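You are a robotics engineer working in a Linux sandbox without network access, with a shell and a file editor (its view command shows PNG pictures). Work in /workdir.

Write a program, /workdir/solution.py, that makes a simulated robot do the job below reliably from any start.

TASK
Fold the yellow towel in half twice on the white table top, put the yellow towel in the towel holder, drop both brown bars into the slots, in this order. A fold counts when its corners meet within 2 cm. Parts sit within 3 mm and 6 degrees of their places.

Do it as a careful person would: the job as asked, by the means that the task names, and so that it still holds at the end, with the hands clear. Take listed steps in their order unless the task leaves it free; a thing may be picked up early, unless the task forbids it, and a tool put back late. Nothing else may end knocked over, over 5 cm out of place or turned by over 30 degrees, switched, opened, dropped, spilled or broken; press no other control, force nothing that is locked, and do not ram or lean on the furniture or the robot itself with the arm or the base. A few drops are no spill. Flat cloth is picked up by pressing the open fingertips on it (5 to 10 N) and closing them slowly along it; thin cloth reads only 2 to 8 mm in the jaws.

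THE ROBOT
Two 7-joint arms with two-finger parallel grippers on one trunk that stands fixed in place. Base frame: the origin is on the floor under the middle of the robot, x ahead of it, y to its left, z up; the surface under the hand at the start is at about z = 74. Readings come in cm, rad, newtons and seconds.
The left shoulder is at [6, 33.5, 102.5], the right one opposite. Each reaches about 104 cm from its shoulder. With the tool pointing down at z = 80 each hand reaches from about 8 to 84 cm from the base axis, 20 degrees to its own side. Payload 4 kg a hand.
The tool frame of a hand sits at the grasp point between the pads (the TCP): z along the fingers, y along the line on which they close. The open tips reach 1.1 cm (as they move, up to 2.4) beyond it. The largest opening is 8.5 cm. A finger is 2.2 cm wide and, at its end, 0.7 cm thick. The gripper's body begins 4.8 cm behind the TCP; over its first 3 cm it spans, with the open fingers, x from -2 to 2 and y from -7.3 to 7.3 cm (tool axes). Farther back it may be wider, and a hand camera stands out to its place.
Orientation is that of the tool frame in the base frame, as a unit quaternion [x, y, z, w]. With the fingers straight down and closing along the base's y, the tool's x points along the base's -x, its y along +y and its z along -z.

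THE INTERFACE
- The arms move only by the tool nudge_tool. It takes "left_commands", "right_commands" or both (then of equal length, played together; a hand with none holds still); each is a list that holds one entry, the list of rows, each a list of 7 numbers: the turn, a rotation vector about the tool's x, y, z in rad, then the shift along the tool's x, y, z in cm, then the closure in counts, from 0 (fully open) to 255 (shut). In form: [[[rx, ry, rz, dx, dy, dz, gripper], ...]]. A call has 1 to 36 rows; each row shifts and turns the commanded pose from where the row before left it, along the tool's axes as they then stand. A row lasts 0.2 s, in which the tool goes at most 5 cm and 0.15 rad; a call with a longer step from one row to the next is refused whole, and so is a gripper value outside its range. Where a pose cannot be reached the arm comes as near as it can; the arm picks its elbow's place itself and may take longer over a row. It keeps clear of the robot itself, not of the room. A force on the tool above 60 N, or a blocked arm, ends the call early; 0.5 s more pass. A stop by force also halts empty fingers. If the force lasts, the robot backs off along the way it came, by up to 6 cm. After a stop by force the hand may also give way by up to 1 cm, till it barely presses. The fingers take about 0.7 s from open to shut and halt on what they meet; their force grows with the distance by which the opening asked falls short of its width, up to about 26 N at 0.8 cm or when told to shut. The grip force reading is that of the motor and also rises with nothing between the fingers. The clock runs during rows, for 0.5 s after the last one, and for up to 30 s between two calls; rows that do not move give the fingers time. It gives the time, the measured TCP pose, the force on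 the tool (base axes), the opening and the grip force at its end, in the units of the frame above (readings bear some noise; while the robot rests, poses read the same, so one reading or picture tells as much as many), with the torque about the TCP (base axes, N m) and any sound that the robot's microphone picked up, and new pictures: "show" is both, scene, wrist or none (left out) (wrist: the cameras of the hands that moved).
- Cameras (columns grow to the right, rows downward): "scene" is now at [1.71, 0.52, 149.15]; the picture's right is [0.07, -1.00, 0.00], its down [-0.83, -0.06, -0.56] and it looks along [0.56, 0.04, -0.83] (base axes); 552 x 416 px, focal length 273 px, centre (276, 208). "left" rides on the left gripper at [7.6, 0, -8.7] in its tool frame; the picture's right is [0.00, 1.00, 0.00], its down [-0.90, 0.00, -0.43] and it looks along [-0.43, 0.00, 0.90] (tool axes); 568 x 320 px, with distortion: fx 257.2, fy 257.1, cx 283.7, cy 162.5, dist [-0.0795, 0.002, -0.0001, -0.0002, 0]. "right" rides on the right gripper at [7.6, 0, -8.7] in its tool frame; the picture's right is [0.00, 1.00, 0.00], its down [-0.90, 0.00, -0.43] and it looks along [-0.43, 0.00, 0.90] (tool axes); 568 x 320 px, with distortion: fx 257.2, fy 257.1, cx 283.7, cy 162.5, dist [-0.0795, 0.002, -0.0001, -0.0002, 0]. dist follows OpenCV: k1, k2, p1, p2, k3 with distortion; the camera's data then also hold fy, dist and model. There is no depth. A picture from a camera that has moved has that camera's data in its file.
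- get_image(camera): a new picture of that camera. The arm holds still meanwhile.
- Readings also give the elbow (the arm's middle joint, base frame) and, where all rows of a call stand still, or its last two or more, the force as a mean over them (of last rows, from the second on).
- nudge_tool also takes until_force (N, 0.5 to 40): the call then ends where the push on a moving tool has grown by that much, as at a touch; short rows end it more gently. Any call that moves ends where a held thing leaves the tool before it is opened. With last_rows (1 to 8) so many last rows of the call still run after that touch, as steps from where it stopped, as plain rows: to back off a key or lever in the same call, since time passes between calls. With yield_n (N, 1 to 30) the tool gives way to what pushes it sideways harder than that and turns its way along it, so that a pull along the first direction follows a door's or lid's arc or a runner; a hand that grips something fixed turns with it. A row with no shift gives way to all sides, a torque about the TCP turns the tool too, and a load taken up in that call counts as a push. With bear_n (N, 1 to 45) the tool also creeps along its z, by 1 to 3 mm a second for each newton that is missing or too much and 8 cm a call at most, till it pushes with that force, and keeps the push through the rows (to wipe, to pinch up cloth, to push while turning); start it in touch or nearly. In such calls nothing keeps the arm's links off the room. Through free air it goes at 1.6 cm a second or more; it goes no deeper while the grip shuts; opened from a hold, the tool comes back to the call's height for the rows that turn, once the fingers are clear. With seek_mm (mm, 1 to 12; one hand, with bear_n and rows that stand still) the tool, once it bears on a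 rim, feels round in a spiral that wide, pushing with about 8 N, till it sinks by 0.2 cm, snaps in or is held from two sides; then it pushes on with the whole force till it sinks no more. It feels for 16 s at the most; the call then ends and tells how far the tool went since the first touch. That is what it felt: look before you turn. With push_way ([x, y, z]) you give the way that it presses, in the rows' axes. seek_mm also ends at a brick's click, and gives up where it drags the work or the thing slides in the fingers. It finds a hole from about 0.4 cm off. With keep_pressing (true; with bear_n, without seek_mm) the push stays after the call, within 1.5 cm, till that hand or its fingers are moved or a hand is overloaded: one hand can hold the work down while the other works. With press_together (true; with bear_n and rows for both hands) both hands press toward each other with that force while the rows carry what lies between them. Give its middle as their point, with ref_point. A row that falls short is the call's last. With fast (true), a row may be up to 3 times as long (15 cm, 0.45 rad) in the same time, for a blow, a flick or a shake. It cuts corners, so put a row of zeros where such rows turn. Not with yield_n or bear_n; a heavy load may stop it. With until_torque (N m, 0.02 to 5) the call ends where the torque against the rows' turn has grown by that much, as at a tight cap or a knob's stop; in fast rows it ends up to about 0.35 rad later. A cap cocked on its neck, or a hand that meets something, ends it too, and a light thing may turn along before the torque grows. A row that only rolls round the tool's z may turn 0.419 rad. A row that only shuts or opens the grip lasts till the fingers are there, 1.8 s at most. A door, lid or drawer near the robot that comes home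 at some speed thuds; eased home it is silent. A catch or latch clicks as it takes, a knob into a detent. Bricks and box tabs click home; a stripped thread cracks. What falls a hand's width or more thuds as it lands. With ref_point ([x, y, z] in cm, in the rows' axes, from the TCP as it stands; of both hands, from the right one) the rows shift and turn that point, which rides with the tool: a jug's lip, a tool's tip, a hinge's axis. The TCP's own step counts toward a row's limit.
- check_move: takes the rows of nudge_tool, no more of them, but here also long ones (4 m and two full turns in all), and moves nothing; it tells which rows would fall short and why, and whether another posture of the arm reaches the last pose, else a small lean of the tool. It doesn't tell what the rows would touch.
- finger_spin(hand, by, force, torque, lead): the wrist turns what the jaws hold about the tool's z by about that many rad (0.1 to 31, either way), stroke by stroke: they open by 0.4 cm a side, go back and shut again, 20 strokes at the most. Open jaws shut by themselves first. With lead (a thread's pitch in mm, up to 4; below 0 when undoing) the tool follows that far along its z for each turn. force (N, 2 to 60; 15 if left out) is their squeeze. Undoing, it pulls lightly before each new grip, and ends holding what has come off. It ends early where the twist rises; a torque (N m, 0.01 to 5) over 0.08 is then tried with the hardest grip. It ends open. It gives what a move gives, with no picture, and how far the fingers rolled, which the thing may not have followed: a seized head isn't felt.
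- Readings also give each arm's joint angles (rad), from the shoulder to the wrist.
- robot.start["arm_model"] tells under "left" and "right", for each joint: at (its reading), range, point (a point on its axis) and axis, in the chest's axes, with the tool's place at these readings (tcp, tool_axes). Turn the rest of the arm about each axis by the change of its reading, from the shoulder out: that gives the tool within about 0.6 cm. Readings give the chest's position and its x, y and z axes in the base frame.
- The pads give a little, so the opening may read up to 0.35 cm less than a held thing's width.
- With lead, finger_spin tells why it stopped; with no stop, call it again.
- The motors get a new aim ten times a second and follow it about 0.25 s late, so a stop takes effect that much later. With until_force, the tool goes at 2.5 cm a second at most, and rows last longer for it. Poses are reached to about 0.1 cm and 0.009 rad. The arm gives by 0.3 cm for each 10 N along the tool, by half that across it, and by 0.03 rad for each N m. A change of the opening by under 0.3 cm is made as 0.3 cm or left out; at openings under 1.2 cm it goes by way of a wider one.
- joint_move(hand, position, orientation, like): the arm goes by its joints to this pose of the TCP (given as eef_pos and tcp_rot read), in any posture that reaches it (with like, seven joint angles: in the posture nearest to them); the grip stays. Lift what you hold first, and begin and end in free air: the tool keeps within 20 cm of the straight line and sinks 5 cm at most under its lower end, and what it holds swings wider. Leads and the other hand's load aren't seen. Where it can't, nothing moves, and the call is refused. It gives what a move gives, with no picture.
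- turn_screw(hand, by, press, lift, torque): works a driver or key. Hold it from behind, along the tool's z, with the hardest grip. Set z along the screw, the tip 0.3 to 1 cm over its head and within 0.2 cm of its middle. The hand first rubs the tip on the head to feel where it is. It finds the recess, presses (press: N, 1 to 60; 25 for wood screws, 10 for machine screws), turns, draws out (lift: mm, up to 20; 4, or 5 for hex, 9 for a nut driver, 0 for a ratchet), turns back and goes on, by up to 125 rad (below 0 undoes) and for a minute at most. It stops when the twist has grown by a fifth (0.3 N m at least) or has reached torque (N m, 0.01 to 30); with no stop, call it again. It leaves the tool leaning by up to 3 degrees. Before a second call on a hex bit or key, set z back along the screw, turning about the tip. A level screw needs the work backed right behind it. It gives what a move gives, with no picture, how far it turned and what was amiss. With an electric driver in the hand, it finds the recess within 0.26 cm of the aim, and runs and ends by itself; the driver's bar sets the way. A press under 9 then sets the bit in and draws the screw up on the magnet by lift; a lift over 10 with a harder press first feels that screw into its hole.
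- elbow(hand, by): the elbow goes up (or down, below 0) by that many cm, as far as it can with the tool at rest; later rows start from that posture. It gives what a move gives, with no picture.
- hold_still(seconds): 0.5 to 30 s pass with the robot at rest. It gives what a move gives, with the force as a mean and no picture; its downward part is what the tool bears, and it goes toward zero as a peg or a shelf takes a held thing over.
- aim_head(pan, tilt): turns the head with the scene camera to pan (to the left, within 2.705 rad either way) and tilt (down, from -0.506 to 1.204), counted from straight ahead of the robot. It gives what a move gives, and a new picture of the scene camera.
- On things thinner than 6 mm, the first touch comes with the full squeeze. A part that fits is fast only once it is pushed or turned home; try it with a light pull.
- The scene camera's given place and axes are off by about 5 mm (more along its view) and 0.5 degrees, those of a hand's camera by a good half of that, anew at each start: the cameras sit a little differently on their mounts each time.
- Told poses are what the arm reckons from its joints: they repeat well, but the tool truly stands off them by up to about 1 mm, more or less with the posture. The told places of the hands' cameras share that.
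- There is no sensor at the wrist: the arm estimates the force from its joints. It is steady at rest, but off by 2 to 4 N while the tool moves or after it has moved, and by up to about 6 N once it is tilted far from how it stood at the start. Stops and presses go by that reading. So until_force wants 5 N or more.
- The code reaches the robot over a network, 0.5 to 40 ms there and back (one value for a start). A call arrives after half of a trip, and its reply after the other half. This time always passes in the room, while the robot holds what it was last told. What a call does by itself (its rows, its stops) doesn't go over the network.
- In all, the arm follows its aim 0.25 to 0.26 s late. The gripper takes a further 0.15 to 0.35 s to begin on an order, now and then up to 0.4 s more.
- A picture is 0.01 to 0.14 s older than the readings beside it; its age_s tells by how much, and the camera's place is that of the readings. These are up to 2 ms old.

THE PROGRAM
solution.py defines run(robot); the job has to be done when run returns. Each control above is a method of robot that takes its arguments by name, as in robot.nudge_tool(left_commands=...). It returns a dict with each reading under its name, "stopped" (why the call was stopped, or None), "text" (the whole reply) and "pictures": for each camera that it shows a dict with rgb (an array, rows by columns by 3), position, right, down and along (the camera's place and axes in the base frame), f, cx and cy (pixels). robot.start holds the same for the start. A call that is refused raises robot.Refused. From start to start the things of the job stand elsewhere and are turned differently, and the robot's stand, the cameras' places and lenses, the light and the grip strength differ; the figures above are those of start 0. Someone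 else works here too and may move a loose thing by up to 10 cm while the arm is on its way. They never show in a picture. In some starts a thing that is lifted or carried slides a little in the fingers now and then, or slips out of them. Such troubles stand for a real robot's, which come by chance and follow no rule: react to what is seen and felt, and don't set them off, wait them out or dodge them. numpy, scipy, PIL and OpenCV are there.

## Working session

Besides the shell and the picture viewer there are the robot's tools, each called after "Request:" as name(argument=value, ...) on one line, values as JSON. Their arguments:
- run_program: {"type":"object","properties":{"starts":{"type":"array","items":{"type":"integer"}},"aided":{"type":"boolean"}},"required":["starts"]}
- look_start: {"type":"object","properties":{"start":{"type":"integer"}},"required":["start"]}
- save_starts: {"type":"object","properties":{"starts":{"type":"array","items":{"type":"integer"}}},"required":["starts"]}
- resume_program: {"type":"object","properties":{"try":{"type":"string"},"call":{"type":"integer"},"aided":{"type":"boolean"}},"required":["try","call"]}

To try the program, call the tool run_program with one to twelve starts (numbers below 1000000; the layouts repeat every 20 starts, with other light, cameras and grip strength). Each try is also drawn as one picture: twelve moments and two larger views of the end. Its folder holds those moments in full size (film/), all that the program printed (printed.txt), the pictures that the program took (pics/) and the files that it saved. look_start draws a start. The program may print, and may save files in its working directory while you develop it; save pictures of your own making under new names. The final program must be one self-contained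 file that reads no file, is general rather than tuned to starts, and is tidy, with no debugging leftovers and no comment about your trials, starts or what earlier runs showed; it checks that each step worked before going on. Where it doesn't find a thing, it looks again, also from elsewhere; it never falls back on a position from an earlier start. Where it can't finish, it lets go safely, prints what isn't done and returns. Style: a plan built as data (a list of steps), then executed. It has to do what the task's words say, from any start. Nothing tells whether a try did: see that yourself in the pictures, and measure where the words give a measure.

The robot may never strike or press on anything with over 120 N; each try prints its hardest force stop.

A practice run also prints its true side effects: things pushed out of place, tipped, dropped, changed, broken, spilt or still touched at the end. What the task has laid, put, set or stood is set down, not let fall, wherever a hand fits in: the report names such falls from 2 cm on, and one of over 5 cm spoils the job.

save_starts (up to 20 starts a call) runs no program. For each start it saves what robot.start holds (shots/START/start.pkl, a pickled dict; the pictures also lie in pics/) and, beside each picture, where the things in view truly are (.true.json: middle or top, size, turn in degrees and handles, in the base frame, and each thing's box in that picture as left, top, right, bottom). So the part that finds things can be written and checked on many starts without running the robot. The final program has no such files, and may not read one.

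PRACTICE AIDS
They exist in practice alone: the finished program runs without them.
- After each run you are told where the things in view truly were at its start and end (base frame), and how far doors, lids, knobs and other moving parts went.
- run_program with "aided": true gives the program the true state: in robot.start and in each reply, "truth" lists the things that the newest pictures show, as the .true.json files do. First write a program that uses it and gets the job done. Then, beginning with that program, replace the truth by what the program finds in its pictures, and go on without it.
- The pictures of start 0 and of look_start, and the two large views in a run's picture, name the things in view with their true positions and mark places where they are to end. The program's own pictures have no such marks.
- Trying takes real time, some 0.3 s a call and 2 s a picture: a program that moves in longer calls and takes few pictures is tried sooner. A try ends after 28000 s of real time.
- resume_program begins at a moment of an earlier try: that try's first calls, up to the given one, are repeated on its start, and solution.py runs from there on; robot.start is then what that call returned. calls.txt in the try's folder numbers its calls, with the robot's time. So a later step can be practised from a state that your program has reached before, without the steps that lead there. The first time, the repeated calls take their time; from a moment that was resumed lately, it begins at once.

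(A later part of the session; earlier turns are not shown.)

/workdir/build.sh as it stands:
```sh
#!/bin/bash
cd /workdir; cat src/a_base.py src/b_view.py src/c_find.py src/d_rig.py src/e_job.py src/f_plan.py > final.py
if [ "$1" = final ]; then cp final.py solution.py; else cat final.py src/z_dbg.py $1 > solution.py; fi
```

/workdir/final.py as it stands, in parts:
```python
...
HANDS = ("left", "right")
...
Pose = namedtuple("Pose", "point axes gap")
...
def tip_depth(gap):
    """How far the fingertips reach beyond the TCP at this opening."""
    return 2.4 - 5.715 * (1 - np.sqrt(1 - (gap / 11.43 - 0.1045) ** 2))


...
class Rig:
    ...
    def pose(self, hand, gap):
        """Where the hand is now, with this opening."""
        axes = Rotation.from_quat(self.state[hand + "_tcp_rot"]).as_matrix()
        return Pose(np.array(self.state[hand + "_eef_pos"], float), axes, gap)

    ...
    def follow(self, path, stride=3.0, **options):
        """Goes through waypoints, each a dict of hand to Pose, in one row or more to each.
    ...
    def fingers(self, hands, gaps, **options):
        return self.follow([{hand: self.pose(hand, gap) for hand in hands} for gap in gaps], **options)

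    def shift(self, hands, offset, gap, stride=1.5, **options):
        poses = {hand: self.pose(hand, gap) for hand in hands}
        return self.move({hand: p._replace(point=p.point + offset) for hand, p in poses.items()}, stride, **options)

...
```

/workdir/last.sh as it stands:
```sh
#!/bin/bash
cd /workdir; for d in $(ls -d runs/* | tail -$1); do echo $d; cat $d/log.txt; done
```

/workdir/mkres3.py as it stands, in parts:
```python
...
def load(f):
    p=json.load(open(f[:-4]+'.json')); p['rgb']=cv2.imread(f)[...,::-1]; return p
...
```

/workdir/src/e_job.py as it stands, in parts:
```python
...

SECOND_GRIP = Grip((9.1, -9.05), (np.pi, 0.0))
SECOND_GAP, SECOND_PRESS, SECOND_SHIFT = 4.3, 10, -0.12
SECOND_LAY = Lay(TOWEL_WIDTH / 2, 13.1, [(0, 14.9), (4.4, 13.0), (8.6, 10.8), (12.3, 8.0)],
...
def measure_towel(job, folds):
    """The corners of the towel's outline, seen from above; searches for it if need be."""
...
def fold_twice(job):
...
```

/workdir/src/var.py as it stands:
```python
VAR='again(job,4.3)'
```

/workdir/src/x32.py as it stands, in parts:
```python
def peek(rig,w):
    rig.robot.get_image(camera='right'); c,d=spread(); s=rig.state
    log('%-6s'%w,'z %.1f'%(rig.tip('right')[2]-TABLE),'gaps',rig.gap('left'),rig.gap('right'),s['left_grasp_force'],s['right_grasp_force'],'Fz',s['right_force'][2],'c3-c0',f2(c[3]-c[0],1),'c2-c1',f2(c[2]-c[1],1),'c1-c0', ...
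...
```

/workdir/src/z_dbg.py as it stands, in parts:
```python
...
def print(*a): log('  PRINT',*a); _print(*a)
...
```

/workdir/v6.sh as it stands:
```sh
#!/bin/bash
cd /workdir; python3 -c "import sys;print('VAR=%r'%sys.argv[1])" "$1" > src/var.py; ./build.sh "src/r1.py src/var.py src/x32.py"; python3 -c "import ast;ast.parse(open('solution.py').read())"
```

```bash
cd /workdir && cat > t43.py <<'EOF'
import glob,pickle,numpy as np,sys
from scipy.spatial.transform import Rotation as R
rows=[]
for d in sorted(glob.glob('runs/*')):
    n=int(d[5:8])
    if n<56: continue
    try: H=pickle.load(open(d+'/hist.pkl','rb'))
    except Exception: continue
    c=None; got=False
    for i,h in enumerate(H):
        r=h['r']; k=h['kw']
        if h['name']=='get_image' and r.get('truth'):
            t=[t for t in r['truth'] if t['name']=='yellow towel']
            if t: c=np.array(t[0]['own_corners'])
        if k.get('bear_n') and c is not None and np.linalg.norm(c[0]-c[3])<3 and np.linalg.norm(c[0]-c[1])>28 and r['right_finger_gap']>3:
            A=R.from_quat(r['right_tcp_rot']).as_matrix(); p=np.array(r['right_eef_pos'])+A[:,2]*2.15
            out=[]
            for a,b in((0,1),(3,2)):
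                u=(c[a]-c[b]); u[2]=0; u/=np.linalg.norm(u); v=np.cross(u,[0,0,1]); m=(c[a]+c[b])/2; out+=[(p-m)@u,(p-m)@v]
            j=i+1
            while H[j]['name']!='nudge_tool' or H[j]['kw'].get('bear_n') or H[j]['r']['right_eef_pos'][2]<r['right_eef_pos'][2]+1.5:
                j+=1
                if j>=len(H): break
            if j>=len(H): break
            e=H[j]['r']; pz=H[i+1]['r']
            rows.append((d[5:8]+d[-4:],r['right_finger_gap'],k['bear_n'],*out,np.degrees(np.arcsin(A[2,1])),np.degrees(np.arcsin(A[2,0])),r['right_force'][2],pz['right_force'][2],pz['right_finger_gap'],e['right_finger_gap'],e['right_grasp_force']))
            break
print('run gap press | top u v | low u v | roll pitch | Fz Fz | g0 g1 F')
for r in sorted(rows,key=lambda r:r[6]):
    print('%s %.1f %d | %5.2f %.2f | %5.2f %.2f | %4.1f %4.1f | %4.1f %4.1f | %.2f %.2f %2.0f'%r,'<<<'*(r[-2]<0.29))
EOF
python3 t43.py | awk 'NR==1 || ($2>4.0 && $2<4.6)' | head -90
```

```text
run gap press | top u v | low u v | roll pitch | Fz Fz | g0 g1 F
057rt44 4.3 7 | -0.17 0.92 | -0.01 0.07 |  0.1 -0.3 |  7.4  7.0 | 0.29 0.29  7 
058rt50 4.3 7 | -0.05 0.88 |  0.15 0.24 | -0.1  0.0 |  6.8  7.1 | 0.28 0.28  7 <<<
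103t158 4.1 10 |  0.10 1.20 | -0.04 0.40 | -0.1 -0.2 | 10.7  9.7 | 0.28 8.52  0 
083t140 4.2 10 |  0.10 1.38 |  0.31 0.49 |  0.3 -0.2 |  7.7 10.2 | 0.36 0.24 23 <<<
071t100 4.3 10 | -0.00 1.29 | -0.15 0.49 | -0.1 -0.2 |  9.6  9.9 | 0.40 0.35 29 
070rt80 4.3 7 | -0.02 1.14 | -0.22 0.49 |  0.1  0.0 |  6.7  6.8 | 0.48 0.45  6 
089t158 4.4 10 | -0.33 1.36 | -0.18 0.50 | -0.1  0.0 | 10.5 10.5 | 0.40 0.40 42 
083t158 4.4 10 | -0.09 1.36 |  0.05 0.52 |  0.2 -0.1 |  9.6  9.1 | 0.24 0.24 17 <<<
083t159 4.4 10 |  0.09 0.97 | -0.11 0.57 | -0.1 -0.0 |  9.8  9.9 | 0.41 0.35 27 
124t245 4.3 10 |  0.01 1.08 | -0.15 0.58 |  0.2 -0.3 | 10.1 10.3 | 0.40 0.36 26 
135t263 4.4 10 |  0.01 1.18 | -0.09 0.59 |  0.2 -0.1 |  9.4  9.0 | 0.48 0.48  9 
124t240 4.4 10 | -0.12 1.20 | -0.22 0.60 |  0.1 -0.3 |  9.4 10.0 | 0.48 0.45  9 
080t200 4.4 10 |  0.25 1.34 |  0.05 0.64 | -0.1 -0.2 | 10.1 10.0 | 0.53 0.53  5 
135t270 4.3 10 | -0.07 1.16 | -0.17 0.66 | -0.1 -0.0 |  9.9  9.9 | 0.36 0.36 34 
081t118 4.3 10 |  0.08 1.09 | -0.08 0.69 |  0.0 -0.3 |  9.0  9.9 | 0.41 0.41 23 
070rt86 4.3 7 |  0.04 1.20 | -0.16 0.69 |  0.0  0.1 |  6.9  7.6 | 0.35 0.35 39 
124t243 4.4 10 | -0.14 1.14 | -0.29 0.70 |  0.1 -0.3 | 10.3 10.1 | 0.48 0.48  6 
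081t110 4.3 10 |  0.00 1.15 | -0.10 0.70 | -0.1 -0.2 |  9.9  9.8 | 0.40 0.36 29 
070rt87 4.4 12 | -0.01 1.25 | -0.16 0.70 | -0.1 -0.0 | 12.3 12.7 | 0.49 0.45  7 
079t200 4.4 10 |  0.26 1.41 |  0.06 0.71 |  0.0 -0.3 | 10.3  9.8 | 0.53 0.53  6 
124t256 4.4 10 |  0.05 1.17 | -0.10 0.72 |  0.0 -0.1 |  9.9  9.6 | 0.42 0.34 23 
083t151 4.4 10 | -0.13 1.13 | -0.27 0.73 | -0.1 -0.0 | 10.1 10.0 | 0.49 0.45  9 
083t144 4.4 10 |  0.14 1.33 |  0.04 0.73 | -0.0 -0.1 | 10.5 10.4 | 0.48 0.44 10 
078t200 4.4 10 |  0.20 1.43 | -0.00 0.73 |  0.1 -0.1 |  9.5 11.9 | 0.53 0.53  7 
090t166 4.3 10 | -0.13 1.19 | -0.28 0.74 |  0.2 -0.2 |  9.5 10.8 | 0.33 0.27  8 <<<
071t102 4.3 10 |  0.15 1.24 | -0.05 0.74 |  0.1  0.0 |  8.7  8.8 | 0.49 0.49 10 
124t250 4.4 10 | -0.17 1.15 | -0.32 0.75 | -0.2 -0.0 |  9.8  9.9 | 0.28 0.28 11 <<<
077t200 4.4 10 |  0.21 1.45 |  0.01 0.75 |  0.1 -0.2 |  9.7 11.0 | 0.53 0.48  6 
135t277 4.3 10 | -0.20 1.25 | -0.25 0.75 |  0.0 -0.1 |  9.9 11.2 | 0.36 0.36 42 
081t114 4.3 10 |  0.14 1.27 | -0.06 0.77 |  0.1 -0.2 | 10.2 10.3 | 0.35 0.32  6 
135t269 4.3 10 | -0.07 1.27 | -0.27 0.77 | -0.1 -0.1 |  9.6 11.0 | 0.44 0.44  8 
083t152 4.2 10 |  0.23 1.12 |  0.13 0.77 |  0.5 -0.3 |  9.9 10.3 | 0.52 0.48  6 
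135t262 4.4 10 | -0.09 1.18 | -0.19 0.78 |  0.0 -0.2 |  9.9 10.0 | 0.36 0.36 42 
071rt93 4.4 10 | -0.05 1.38 | -0.14 0.78 |  0.3 -0.2 |  9.2  9.4 | 0.48 0.44 12 
124t257 4.4 10 | -0.17 1.49 | -0.09 0.79 | -0.0 -0.2 | 10.4 10.3 | 0.36 0.32 14 
081t111 4.4 10 |  0.27 1.19 |  0.12 0.79 |  0.0 -0.2 |  9.9 11.5 | 0.41 0.37 29 
071rt97 4.4 10 |  0.17 1.24 |  0.02 0.79 | -0.1 -0.3 | 10.4  9.9 | 0.43 0.40 20 
081t120 4.4 10 |  0.00 1.40 | -0.10 0.80 | -0.1  0.1 | 10.2 10.0 | 0.38 0.38 23 
083t147 4.3 10 |  0.11 1.30 | -0.04 0.80 | -0.0 -0.2 | 10.1 10.0 | 0.52 0.48 10 
135t260 4.4 10 | -0.14 1.16 | -0.19 0.81 | -0.1  0.0 | 10.8  9.9 | 0.65 0.60  9 
090t173 4.3 10 | -0.14 1.21 | -0.24 0.81 | -0.1 -0.1 | 11.4  8.7 | 0.51 0.48  8 
092t166 4.3 10 |  0.21 1.26 |  0.06 0.81 |  0.1 -0.3 | 10.1  9.9 | 0.36 0.36 40 
082t111 4.4 10 |  0.23 1.22 |  0.08 0.82 | -0.0 -0.3 | 10.6 11.4 | 0.55 0.52  4 
081t113 4.4 10 | -0.22 1.27 | -0.32 0.82 | -0.0 -0.1 |  9.2  9.1 | 0.49 0.49 10 
071rt98 4.2 10 |  0.22 1.33 |  0.10 0.83 |  0.3 -0.2 |  9.3 10.2 | 0.48 0.48 30 
090t170 4.4 10 | -0.27 1.29 | -0.43 0.83 |  0.1 -0.1 |  9.2  8.5 | 0.36 0.36 38 
135t261 4.4 10 | -0.17 1.44 | -0.33 0.84 | -0.1 -0.3 |  9.2 10.5 | 0.39 0.39 13 
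071rt96 4.3 10 |  0.18 1.25 | -0.02 0.85 | -0.1 -0.2 |  9.7 10.6 | 0.31 0.28  7 <<<
083t141 4.3 10 |  0.16 1.25 |  0.00 0.85 |  0.0 -0.3 | 10.1  8.8 | 0.52 0.52  6 
124t248 4.4 10 |  0.19 1.30 |  0.03 0.85 |  0.0 -0.3 |  9.7 10.1 | 0.49 0.43  7 
071rt94 4.4 10 | -0.18 1.35 | -0.33 0.86 |  0.1 -0.1 |  9.1 10.7 | 0.48 0.43  5 
124t249 4.4 10 | -0.14 1.31 | -0.29 0.86 |  0.0 -0.3 | 10.1  8.7 | 0.39 0.25 26 <<<
081t115 4.4 10 | -0.06 1.22 | -0.26 0.87 |  0.2 -0.1 |  9.4  9.9 | 0.47 0.43  5 
071t101 4.3 10 |  0.05 1.27 | -0.11 0.87 | -0.0 -0.1 |  9.6  8.6 | 0.51 0.48  6 
090t178 4.3 10 | -0.12 1.39 | -0.28 0.88 |  0.1 -0.1 | 10.9  9.5 | 0.36 0.36 45 
071t103 4.4 10 | -0.10 1.24 | -0.15 0.89 |  0.1 -0.2 | 10.2  9.9 | 0.40 0.40 33 
090t165 4.4 10 | -0.26 1.34 | -0.36 0.89 |  0.1  0.2 | 10.4  9.3 | 0.48 4.31  0 
090t169 4.4 10 | -0.31 1.35 | -0.42 0.89 | -0.1 -0.2 | 10.4 11.0 | 0.52 0.49  4 
124t241 4.3 10 |  0.06 1.34 | -0.10 0.89 |  0.0 -0.1 | 11.1 10.0 | 0.55 0.51  6 
071rt95 4.3 10 |  0.13 1.25 | -0.08 0.90 |  0.3 -0.0 |  9.7 10.6 | 0.40 0.40 33 
135t264 4.3 10 | -0.03 1.25 | -0.19 0.90 |  0.0 -0.1 |  8.9 10.2 | 0.44 0.44 10 
090t174 4.3 10 | -0.14 1.31 | -0.29 0.91 |  0.1 -0.2 | 10.8  9.1 | 0.39 0.36 35 
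081t119 4.3 10 |  0.20 1.31 | -0.00 0.91 |  0.1 -0.2 |  8.2 10.2 | 0.41 0.41 25 
071rt92 4.4 10 |  0.08 1.28 | -0.06 0.93 |  0.3 -0.2 |  9.6 11.5 | 0.40 0.40 30 
090t177 4.2 10 |  0.00 1.28 | -0.15 0.93 |  0.2 -0.6 |  9.8 10.2 | 0.37 0.37 35 
081t117 4.4 10 |  0.08 1.38 | -0.08 0.93 |  0.0 -0.1 | 10.2  9.3 | 0.40 0.40 24 
081t116 4.3 10 |  0.07 1.29 | -0.08 0.94 | -0.1 -0.1 |  9.3  9.9 | 0.47 0.43 12 
135t278 4.3 10 | -0.17 1.40 | -0.38 0.94 |  0.1  0.1 |  8.9 10.0 | 0.41 0.22 44 <<<
135t265 4.3 10 | -0.04 1.55 | -0.14 0.95 | -0.1 -0.5 |  9.1 10.2 | 0.48 0.43 11 
083t145 4.3 10 |  0.06 1.35 | -0.14 0.95 | -0.1 -0.2 |  9.3 10.0 | 0.48 0.48 39 
090t160 4.4 10 | -0.10 1.40 | -0.20 0.95 | -0.0 -0.3 | 10.5 10.2 | 0.57 0.57  6 
081t125 4.3 10 | -0.00 1.30 | -0.16 0.95 | -0.1 -0.1 | 10.1 10.6 | 0.56 0.52  6 
091t165 4.4 10 |  0.10 1.41 | -0.01 0.96 |  0.0 -0.3 | 10.5 10.1 | 0.40 0.40 26 
071rt99 4.4 10 |  0.12 1.42 | -0.08 0.97 |  0.0  0.0 |  9.9 11.2 | 0.39 0.39 26 
124t244 4.3 10 | -0.23 1.44 | -0.43 0.99 |  0.0 -0.3 |  9.9 10.2 | 0.38 0.32  2 
124t258 4.4 10 |  0.01 1.40 | -0.20 1.00 | -0.2 -0.3 | 10.2 10.1 | 0.47 0.23 27 <<<
135t276 4.3 10 | -0.17 1.32 | -0.33 1.02 |  0.1 -0.1 | 10.0 11.2 | 0.39 0.39 26 
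088t158 4.4 10 | -0.05 1.87 |  0.08 1.02 | -0.1  0.0 | 10.1 10.3 | 0.28 0.28  6 <<<
090t162 4.3 10 | -0.21 1.43 | -0.46 1.02 | -0.0 -0.5 |  9.6 10.1 | 0.61 0.61 10 
081t112 4.4 10 |  0.28 1.49 |  0.18 1.04 |  0.3 -0.1 |  8.0  8.8 | 0.39 0.39 21 
124t242 4.3 10 |  0.01 1.36 | -0.14 1.06 |  0.0 -0.0 |  8.7  9.8 | 0.48 0.44  8 
097t165 4.4 10 |  0.05 1.42 | -0.24 1.07 |  0.1 -0.5 |  9.3  9.8 | 0.55 8.51  0 
135t268 4.4 10 | -0.31 1.48 | -0.50 1.08 |  0.1 -0.1 |  9.7 10.4 | 0.48 0.24 33 <<<
090t176 4.4 10 |  0.06 1.46 | -0.08 1.11 |  0.1 -0.5 |  9.7 10.9 | 0.40 0.40 24 
070rt81 4.3 12 |  0.14 1.42 | -0.01 1.12 |  0.1 -0.2 | 11.1 10.7 | 0.39 0.39 28 
090t168 4.3 10 | -0.09 1.59 | -0.24 1.14 | -0.0 -0.1 |  9.6 10.2 | 0.49 0.43 11 
056rt44 4.3 7 | -0.04 2.27 |  0.07 1.42 |  0.1  0.1 |  7.9  7.0 | 0.29 0.29  7 
056rt39 4.4 7 | -0.05 2.33 |  0.17 1.54 | -0.0 -0.1 |  6.9  7.1 | 0.37 0.37 10 
056rt50 4.3 7 | -0.02 2.26 |  0.14 1.62 |  0.0 -0.0 |  7.5  6.3 | 0.25 0.20 39 <<<
```

```bash
cd /workdir && sed -i 's/SECOND_GRIP = Grip((9.1, -9.05)/SECOND_GRIP = Grip((9.1, -9.15)/; s/SECOND_SHIFT = 4.3, 10, -0.12/SECOND_SHIFT = 4.3, 10, 0.1/' src/e_job.py && cat >> src/x32.py <<'EOF'
STROKE_GAP,STROKING_STEP=5.6,0.3
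def unpinch(rig, press):
    rig.fingers(HANDS, [0] * 6, bear_n=press)
    poses, gaps = {hand: rig.pose(hand, None) for hand in HANDS}, np.arange(1.3, STROKE_GAP, STROKING_STEP)
    rig.follow([{hand: Pose(point + axes[:, 2] * (tip_depth(gaps[0]) - tip_depth(gap)), axes, order)
                 for hand, (point, axes, _) in poses.items()}
                for gap, order in zip(np.pad(gaps, (1, 2), "edge"), np.pad(gaps, (0, 3), "edge"))], bear_n=press)
    peek(rig,'stroked')
    rig.shift(HANDS, Z * 8, STROKE_GAP)
def redo(job):
    rig=job.rig; rig.shift(HANDS,Z*1.0,0,0.5); peek(rig,'up1'); rig.shift(HANDS,-Z*0.6,0,0.5); unpinch(rig,10); peek(rig,'flat')
    fold_twice(job); measure_towel(job,2)
EOF
./v6.sh "redo(job)"
```

```text
(no output)
```

Request:
resume_program(try="135_start278", call=57, aided=true)

```text
start 278: the program ran to its end; ended at 214 s after 37 calls; force stops 0; side effects: none; picture: runs/140_start278/film.png
truly, at the start (base frame, cm): yellow towel middle [38.2, 4.9, 74.1], its own corners [[54.9, 24.1, 74.1], [25.8, 27.1, 74.1], [21.5, -14.0, 74.1], [50.6, -17.4, 74.1]], 100% lying open; white table top top [53.5, -16.5, 74.0], turned 90.0 degrees; towel holder top [39.0, 40.5, 74.8], turned 90.0 degrees; holder bar middle [48.7, -23.0, 75.0], turned 176.0 degrees; holder bar middle [47.7, -30.1, 75.0], turned -177.0 degrees; towel holder middle [39.0, 40.5, 77.0], turned -90.0 degrees; teal mailer left inner wall middle [33.5, -38.8, 74.1], turned to 0.0 degrees (shut 90.0, open 0.0); teal mailer left lid wing middle [49.6, -46.6, 74.1], turned to 0.0 degrees (shut 90.0, open 0.0); teal mailer left back ear middle [41.4, -45.4, 74.1], turned to 0.0 degrees (shut 90.0, open 0.0); teal mailer left wall top middle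 [33.5, -41.8, 74.1], turned to 0.0 degrees (shut 90.0, open 0.0); teal mailer left outer wall middle [33.5, -44.7, 74.1], turned to -0.0 degrees (shut 90.0, open 0.0)
truly, at the end (base frame, cm): yellow towel middle [45.7, 10.3, 74.4], its own corners [[34.8, 16.3, 74.2], [35.4, 16.9, 74.1], [35.8, 17.3, 74.2], [36.4, 17.8, 74.5]], 26% lying open; white table top top [53.5, -16.5, 74.0], turned 90.0 degrees; towel holder top [39.0, 40.5, 74.8], turned 90.0 degrees; holder bar middle [48.7, -23.0, 75.0], turned 176.0 degrees; holder bar middle [47.7, -30.1, 75.0], turned -177.0 degrees; teal mailer left inner wall middle [33.5, -38.8, 74.1], turned to 0.0 degrees (shut 90.0, open 0.0); teal mailer left wall top middle [33.5, -41.8, 74.1], turned to 0.0 degrees (shut 90.0, open 0.0); teal mailer left outer wall middle [33.5, -44.7, 74.1], turned to -0.0 degrees (shut 90.0, open 0.0); teal mailer left back ear middle [41.4, -45.4, 74.1], turned to 0.0 degrees (shut 90.0, open 0.0); teal mailer left front ear middle [25.6, -45.4, 74.1], turned to -0.0 degrees (shut 90.0, open 0.0); towel holder middle [39.0, 40.5, 77.0], turned -90.0 degrees; teal mailer left lid wing middle [49.6, -46.6, 74.1], turned to 0.0 degrees (shut 90.0, open 0.0); teal mailer middle [33.5, -56.0, 74.1], turned -90.0 degrees; teal mailer back wall middle [41.6, -56.0, 74.1], turned to -0.0 degrees (shut 90.0, open 0.0)
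truly, parts that move: teal mailer left inner wall turns from 90 (shut) to 0 (open) degrees: 0 at the start, 0 to 0 on the way, 0 at the end; teal mailer left lid wing turns from 90 (shut) to 0 (open) degrees: 0 at the start, 0 to 0 on the way, 0 at the end; teal mailer left back ear turns from 90 (shut) to 0 (open) degrees: 0 at the start, 0 to 0 on the way, 0 at the end; teal mailer left wall top turns from 90 (shut) to 0 (open) degrees: 0 at the start, 0 to 0 on the way, 0 at the end; teal mailer left outer wall turns from 90 (shut) to 0 (open) degrees: -0 at the start, -0 to -0 on the way, -0 at the end; teal mailer left front ear turns from 90 (shut) to 0 (open) degrees: -0 at the start, -0 to -0 on the way, -0 at the end; teal mailer back wall turns from 90 (shut) to 0 (open) degrees: -0 at the start, -0 to -0 on the way, -0 at the end
```

```bash
cd /workdir && ./last.sh 1
```

```text
runs/140_start278
135_278:57
up1    z 0.9 gaps 0.22 0.22 19.2 43.8 Fz -1.4 c3-c0 [0.4,0.2,-0.1] c2-c1 [0.4,0.1,-0.2] c1-c0 [-0.7,-26.5,0.1]
stroked z 0.3 gaps 5.37 5.55 2.4 2.8 Fz 11.7 c3-c0 [0.4,0.2,-0.1] c2-c1 [0.4,0.3,-0.2] c1-c0 [-1.0,-28.3,0.1]
flat   z 7.7 gaps 5.7 5.74 0.1 0.1 Fz -0.8 c3-c0 [0.6,0.2,-0.2] c2-c1 [0.4,0.3,-0.2] c1-c0 [-0.4,-28.4,0.0]
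 #14 towel sides [20.2,28.5,21.0,27.7] mid-err [-0.2,0.1] own [[0.6,0.2,-0.2],[0.0,-28.1,-0.2],[-0.4,-28.4,0.0]] F1 0.7 0.5 M 28.6 top 75.7
   #22 gaps 0.22 0.44 43.8 5.4
   #24 hang [[2.1,-1.5,-2.5],[1.5,-1.8,-2.1],[1.2,-2.0,-2.1]] gaps 0.22 0.3 43.6 43.9
 #36 towel sides [20.9,15.8,20.9,14.7] mid-err [-0.2,0.1] own [[1.6,1.5,0.3],[1.0,1.0,0.0],[0.6,0.6,-0.1]] F1 2.2 0.6 M 2.2 top 76.5
```

```bash
cd /workdir && cat > t44.py <<'EOF'
import glob,pickle,numpy as np,sys
from scipy.spatial.transform import Rotation as R
import final as F
rows=[]
for d in sorted(glob.glob('runs/*')):
    n=int(d[5:8])
    if n<int(sys.argv[1]): continue
    try: H=pickle.load(open(d+'/hist.pkl','rb'))
    except Exception: continue
    def cor(h):
        t=[t for t in (h['r'].get('truth') or []) if t['name']=='yellow towel'] if h['name']=='get_image' else []
        return np.array(t[0]['own_corners']) if t else None
    def rest(r):
        A=R.from_quat(r['right_tcp_rot']).as_matrix(); g=r['right_finger_gap']; j=A[:,1]*np.sign(A[1,1])
        return np.array(r['right_eef_pos'])+A[:,2]*F.tip_depth(min(g,8.5))+j*g/2
    c=None
    for i,h in enumerate(H):
        r=h['r']; k=h['kw']; c=c if cor(h) is None else cor(h)
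        if k.get('bear_n')==14 and c is not None and r['right_finger_gap']>8:
            j=i+1
            while H[j]['kw'].get('bear_n'): j+=1
            p0,p1=rest(r),rest(H[j]['r']); cs=[cor(x) for x in H[j:] if cor(x) is not None]
            if len(cs)<3: break
            e=[x for x in cs if x[:,2].max()<76.5][-1]; a=cs[0]
            rows.append((d[5:8]+d[-4:],j-i,*(p0-c[0])[:2],*(p1-p0)[:2],H[j]['r']['right_finger_gap'],H[j]['r']['right_grasp_force'],*(a[0]-c[0])[:2],*(a[3]-c[3])[:2],*(a[1]-c[1])[:2],*((e[3]-e[0])-(c[3]-c[0]))[:2],*(e[3]-e[0])[:2],np.linalg.norm(e[:,None]-e[None],axis=2).max()))
            break
print('run calls | tip-c0 | tip drift | gap F | c0 move | c3 move | c1 move | d(c3-c0) | c3-c0 | M')
for r in sorted(rows,key=lambda r:r[15]): print('%s %d | %4.1f %4.1f | %4.1f %4.1f | %.2f %2.0f | %4.1f %4.1f | %4.1f %4.1f | %4.1f %4.1f | %4.1f %4.1f | %4.1f %4.1f | %.1f'%r)
EOF
./build.sh final; python3 t44.py 81
```

```text
run calls | tip-c0 | tip drift | gap F | c0 move | c3 move | c1 move | d(c3-c0) | c3-c0 | M
135t262 4 |  1.4 -6.3 |  0.4 -1.1 | 0.85 41 |  0.5 -0.8 |  0.5 -0.7 |  0.4 -1.0 | -0.1 -0.2 |  0.3 -0.1 | 0.6
081t117 2 |  1.6 -6.5 |  0.3 -0.2 | 1.00 20 |  0.4  0.1 |  0.4  0.0 |  0.3  0.1 | -0.1 -0.2 |  0.2 -0.3 | 0.6
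090t178 2 |  1.5 -6.3 |  0.2 -0.4 | 0.65 36 |  0.5  0.4 |  0.5  0.5 |  0.5  0.5 | -0.1 -0.1 |  0.3 -0.2 | 0.7
135t276 2 |  1.6 -6.5 |  0.3 -0.4 | 0.75 18 |  0.4  0.0 |  0.4  0.0 |  0.4  0.1 |  0.2 -0.1 |  0.3 -0.2 | 0.6
135t277 2 |  1.5 -6.6 |  0.2 -0.4 | 0.72 21 |  0.0 -0.4 |  0.0 -0.4 | -0.1 -0.4 |  0.0 -0.1 |  0.3 -0.2 | 1.5
090t162 2 |  1.8 -6.2 |  0.2 -0.2 | 1.15 25 |  0.2  0.0 |  0.2  0.1 |  0.1  0.0 | -0.1 -0.1 |  0.3  0.0 | 0.9
124t257 2 |  1.9 -6.3 |  0.2 -0.3 | 1.12 42 |  0.2 -0.1 |  0.2 -0.1 |  0.2 -0.3 |  0.0 -0.1 |  0.5  0.1 | 2.4
081t118 2 |  1.5 -6.3 |  0.2 -0.4 | 0.81 24 |  0.1  0.0 |  0.1 -0.2 |  0.1 -0.2 |  0.1 -0.0 |  0.2 -0.2 | 0.7
090t166 2 |  1.5 -6.4 |  0.1 -0.3 | 0.72 36 |  0.3  0.3 |  0.5  0.4 |  0.3  0.3 |  0.4 -0.0 |  0.8 -0.2 | 1.8
090t174 2 |  1.7 -6.3 |  0.3 -0.3 | 0.75 27 |  0.4  0.1 |  0.4 -0.1 |  0.4 -0.1 |  0.0 -0.0 |  0.2 -0.2 | 1.0
113t238 2 |  1.5 -6.2 |  0.2 -0.3 | 0.75 32 |  0.2 -0.4 |  0.2 -0.4 |  0.2 -0.6 | -0.0 -0.0 |  0.4  0.2 | 1.4
135t269 2 |  1.6 -6.4 |  0.3 -0.5 | 0.68 33 |  0.1 -0.4 |  0.1 -0.4 |  0.1 -0.5 | -0.3 -0.0 | -0.1 -0.2 | 1.0
081t115 2 |  1.4 -6.4 |  0.2 -0.4 | 0.65 31 |  0.5  0.2 |  0.5  0.3 |  0.5  0.3 |  0.1  0.0 |  0.4 -0.1 | 0.6
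112t237 2 |  1.8 -6.3 |  0.3 -0.3 | 0.84 32 |  0.3  0.0 |  0.4  0.0 |  0.5 -0.6 |  0.2  0.0 |  0.3  0.0 | 1.1
124t244 2 |  1.6 -6.4 |  0.2 -0.3 | 0.77 18 |  0.3 -0.1 |  0.4  0.1 |  0.3  0.1 |  0.0  0.0 |  0.6  0.0 | 2.3
124t250 2 |  1.5 -6.2 |  0.3 -0.4 | 0.80 26 | -0.1 -0.8 | -0.2 -0.8 | -0.2 -0.9 |  0.0  0.0 |  0.7  0.0 | 1.4
135t264 2 |  1.6 -6.3 |  0.2 -0.3 | 0.71 21 |  0.1 -0.3 |  0.0 -0.3 | -0.1 -0.5 |  0.1  0.0 |  0.4  0.0 | 0.6
081t114 2 |  1.4 -6.2 |  0.2 -0.2 | 1.00 23 |  0.2 -0.1 |  0.2  0.0 |  0.2 -0.1 |  0.1  0.0 |  0.6  0.2 | 0.8
081t111 2 |  1.5 -6.2 |  0.3 -0.3 | 0.85 23 |  0.3 -0.4 |  0.2 -0.4 |  0.2 -0.4 |  0.0  0.0 |  0.1 -0.3 | 1.8
081t112 2 |  1.4 -6.4 |  0.3 -0.3 | 0.81 19 |  0.4  0.2 |  0.5  0.4 |  0.6  0.5 |  0.0  0.0 |  0.3 -0.2 | 0.8
083t152 2 |  1.2 -6.5 |  0.3 -0.2 | 0.72 24 |  0.5  0.2 |  0.6  0.3 |  0.6  0.3 | -0.2  0.0 |  0.0 -0.2 | 0.7
090t176 2 |  1.6 -6.3 |  0.2 -0.3 | 0.84 13 |  0.1 -0.2 |  0.1 -0.2 |  0.0 -0.2 |  0.0  0.0 |  0.1 -0.2 | 0.6
135t268 2 |  1.8 -6.1 |  0.2 -0.4 | 0.82 24 |  0.3 -0.3 |  0.2  0.0 |  0.1 -0.3 |  0.1  0.0 |  0.8  0.3 | 1.0
083t147 2 |  1.4 -6.4 |  0.3 -0.4 | 0.68 27 |  0.3  0.0 |  0.2  0.2 |  0.2  0.1 | -0.1  0.1 |  0.2 -0.2 | 0.7
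083t143 2 |  1.4 -6.5 |  0.3 -0.4 | 0.76 21 |  0.3 -0.1 |  0.4  0.1 |  0.4  0.2 | -0.1  0.1 |  0.2 -0.1 | 0.9
090t160 2 |  1.6 -6.4 |  0.2 -0.4 | 0.68 28 |  0.5  0.3 |  0.5  0.5 |  0.4  0.7 |  0.0  0.1 |  0.3 -0.1 | 0.8
090t169 2 |  1.4 -6.4 |  0.3 -0.2 | 0.88 24 |  0.1 -0.1 |  0.3 -0.4 |  0.3 -0.5 |  0.2  0.1 |  0.2 -0.1 | 0.7
124t240 2 |  1.4 -6.5 |  0.3 -0.4 | 0.84 37 |  0.3 -0.2 |  0.2 -0.3 |  0.3 -0.3 |  0.1  0.1 |  0.3 -0.2 | 1.2
135t265 2 |  1.6 -6.4 |  0.3 -0.3 | 0.84 20 | -0.1 -0.1 | -0.1 -0.3 | -0.2 -0.4 |  0.1  0.1 |  0.3 -0.1 | 0.6
090t170 2 |  1.6 -6.5 |  0.2 -0.5 | 0.65 26 |  0.3  0.0 |  0.4  0.2 |  0.4  0.4 | -0.1  0.1 |  0.2 -0.1 | 0.8
081t113 2 |  1.4 -6.5 |  0.2 -0.4 | 0.73 31 |  0.3  0.0 |  0.4  0.3 |  0.4  0.4 |  0.0  0.1 |  0.2 -0.1 | 0.6
083t144 2 |  1.4 -6.6 |  0.2 -0.4 | 0.69 30 |  0.4  0.1 |  0.4  0.3 |  0.3  0.3 |  0.0  0.1 |  0.4 -0.1 | 0.7
090t173 2 |  1.5 -6.4 |  0.3 -0.4 | 0.67 33 |  0.5  0.1 |  0.5  0.3 |  0.4  0.4 |  0.0  0.1 |  0.2 -0.1 | 0.9
081t116 2 |  1.6 -6.6 |  0.2 -0.4 | 0.72 39 |  0.5  0.1 |  0.5  0.4 |  0.6  0.6 |  0.1  0.1 |  0.2 -0.1 | 0.7
135t270 2 |  1.4 -6.2 |  0.2 -0.4 | 0.80 18 |  0.0 -0.7 | -0.1 -0.9 | -0.1 -1.0 |  0.0  0.1 |  0.3  0.0 | 1.0
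083t141 2 |  1.7 -6.6 |  0.2 -0.4 | 0.81 32 |  0.2 -0.3 |  0.2 -0.2 |  0.2 -0.2 | -0.1  0.1 | -0.1 -0.2 | 0.7
082t111 2 |  1.3 -6.4 |  0.2 -0.4 | 0.78 28 |  0.5  0.3 |  0.4  0.3 |  0.4  0.3 | -0.2  0.1 |  0.2 -0.1 | 0.9
135t261 8 |  1.3 -6.5 |  0.6 -1.6 | 0.81 38 |  0.7 -1.1 |  0.7 -1.2 |  0.7 -1.3 |  0.1  0.1 |  0.3 -0.2 | 0.6
135t263 2 |  1.3 -6.3 |  0.4 -0.3 | 0.77 26 |  0.4  0.1 |  0.4 -0.2 |  0.6 -0.2 |  0.2  0.1 |  0.4 -0.1 | 1.3
081t125 2 |  1.3 -6.6 |  0.3 -0.4 | 0.72 28 |  0.5  0.1 |  0.6  0.4 |  0.5  0.4 |  0.1  0.2 |  0.1 -0.1 | 0.8
090t177 4 |  1.6 -6.2 |  0.5 -0.6 | 0.75 19 |  0.3 -0.8 |  0.1 -0.9 |  0.1 -1.0 |  0.1  0.2 |  0.6  0.1 | 1.5
124t242 2 |  1.8 -6.4 |  0.2 -0.3 | 0.73 23 |  0.2  0.1 |  0.3  0.3 |  0.2  0.3 |  0.2  0.2 |  0.5  0.1 | 3.2
083t145 2 |  2.1 -6.5 |  0.3 -0.4 | 0.80 38 |  0.2 -0.1 |  0.3  0.1 |  0.1 -0.1 |  1.2  0.2 |  1.6  0.5 | 2.3
124t243 2 |  1.4 -6.4 |  0.2 -0.3 | 0.72 35 |  0.5  0.2 |  0.5  0.2 |  0.5  0.2 |  0.1  0.2 |  0.3  0.0 | 1.0
124t248 2 |  1.2 -6.4 |  0.2 -0.4 | 0.76 22 |  0.3  0.3 |  0.4  0.4 |  0.4  0.3 | -0.1  0.2 |  0.3  0.0 | 0.6
124t258 2 |  1.7 -5.8 |  0.0 -0.1 | 1.01 27 |  0.2 -0.1 |  0.1  0.0 | -0.1 -0.4 | -0.0  0.2 |  1.2  0.4 | 1.6
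081t110 2 |  1.6 -6.6 |  0.3 -0.4 | 0.76 21 |  0.0 -0.4 |  0.0 -0.4 |  0.1 -0.4 |  0.2  0.2 |  0.3  0.0 | 0.7
081t119 2 |  1.5 -6.5 |  0.3 -0.3 | 0.80 19 |  0.3  0.0 |  0.5  0.2 |  0.5  0.2 |  0.2  0.2 |  0.2  0.0 | 0.9
083t159 2 |  1.1 -6.5 |  0.3 -0.4 | 0.67 19 |  0.5  0.1 |  0.6  0.2 |  0.6  0.1 | -0.1  0.2 |  0.1  0.0 | 1.1
090t168 2 |  1.4 -6.4 |  0.3 -0.4 | 0.65 27 |  0.4  0.2 |  0.5  0.4 |  0.5  0.5 | -0.1  0.2 |  0.0  0.0 | 1.4
124t256 2 |  1.4 -6.2 |  0.3 -0.3 | 0.84 17 |  0.5  0.4 |  0.5  0.5 |  0.5  0.5 |  0.1  0.2 |  0.4  0.0 | 0.5
083t151 2 |  1.4 -6.6 |  0.2 -0.4 | 0.66 32 |  0.4 -0.1 |  0.4  0.1 |  0.4  0.1 | -0.0  0.3 |  0.3  0.0 | 0.8
124t241 2 |  1.5 -6.4 |  0.2 -0.4 | 0.76 32 |  0.2  0.1 |  0.1 -0.1 |  0.1 -0.1 |  0.1  0.3 |  0.2  0.0 | 3.2
124t245 2 |  1.5 -6.3 |  0.2 -0.4 | 0.72 21 |  0.3  0.2 |  0.3  0.3 |  0.2  0.6 |  0.2  0.3 |  0.4  0.1 | 3.1
124t249 2 |  1.5 -5.8 |  0.2 -0.3 | 0.84 23 |  0.3 -0.2 |  0.4  0.5 |  0.3  0.4 |  0.2  0.9 |  1.5  1.5 | 2.2
135t260 2 |  1.7 -6.0 |  0.3 -0.2 | 1.13 37 |  0.5 -0.1 |  0.4 -0.1 |  0.3 -0.2 |  0.5  1.1 |  1.1  1.4 | 1.9
```

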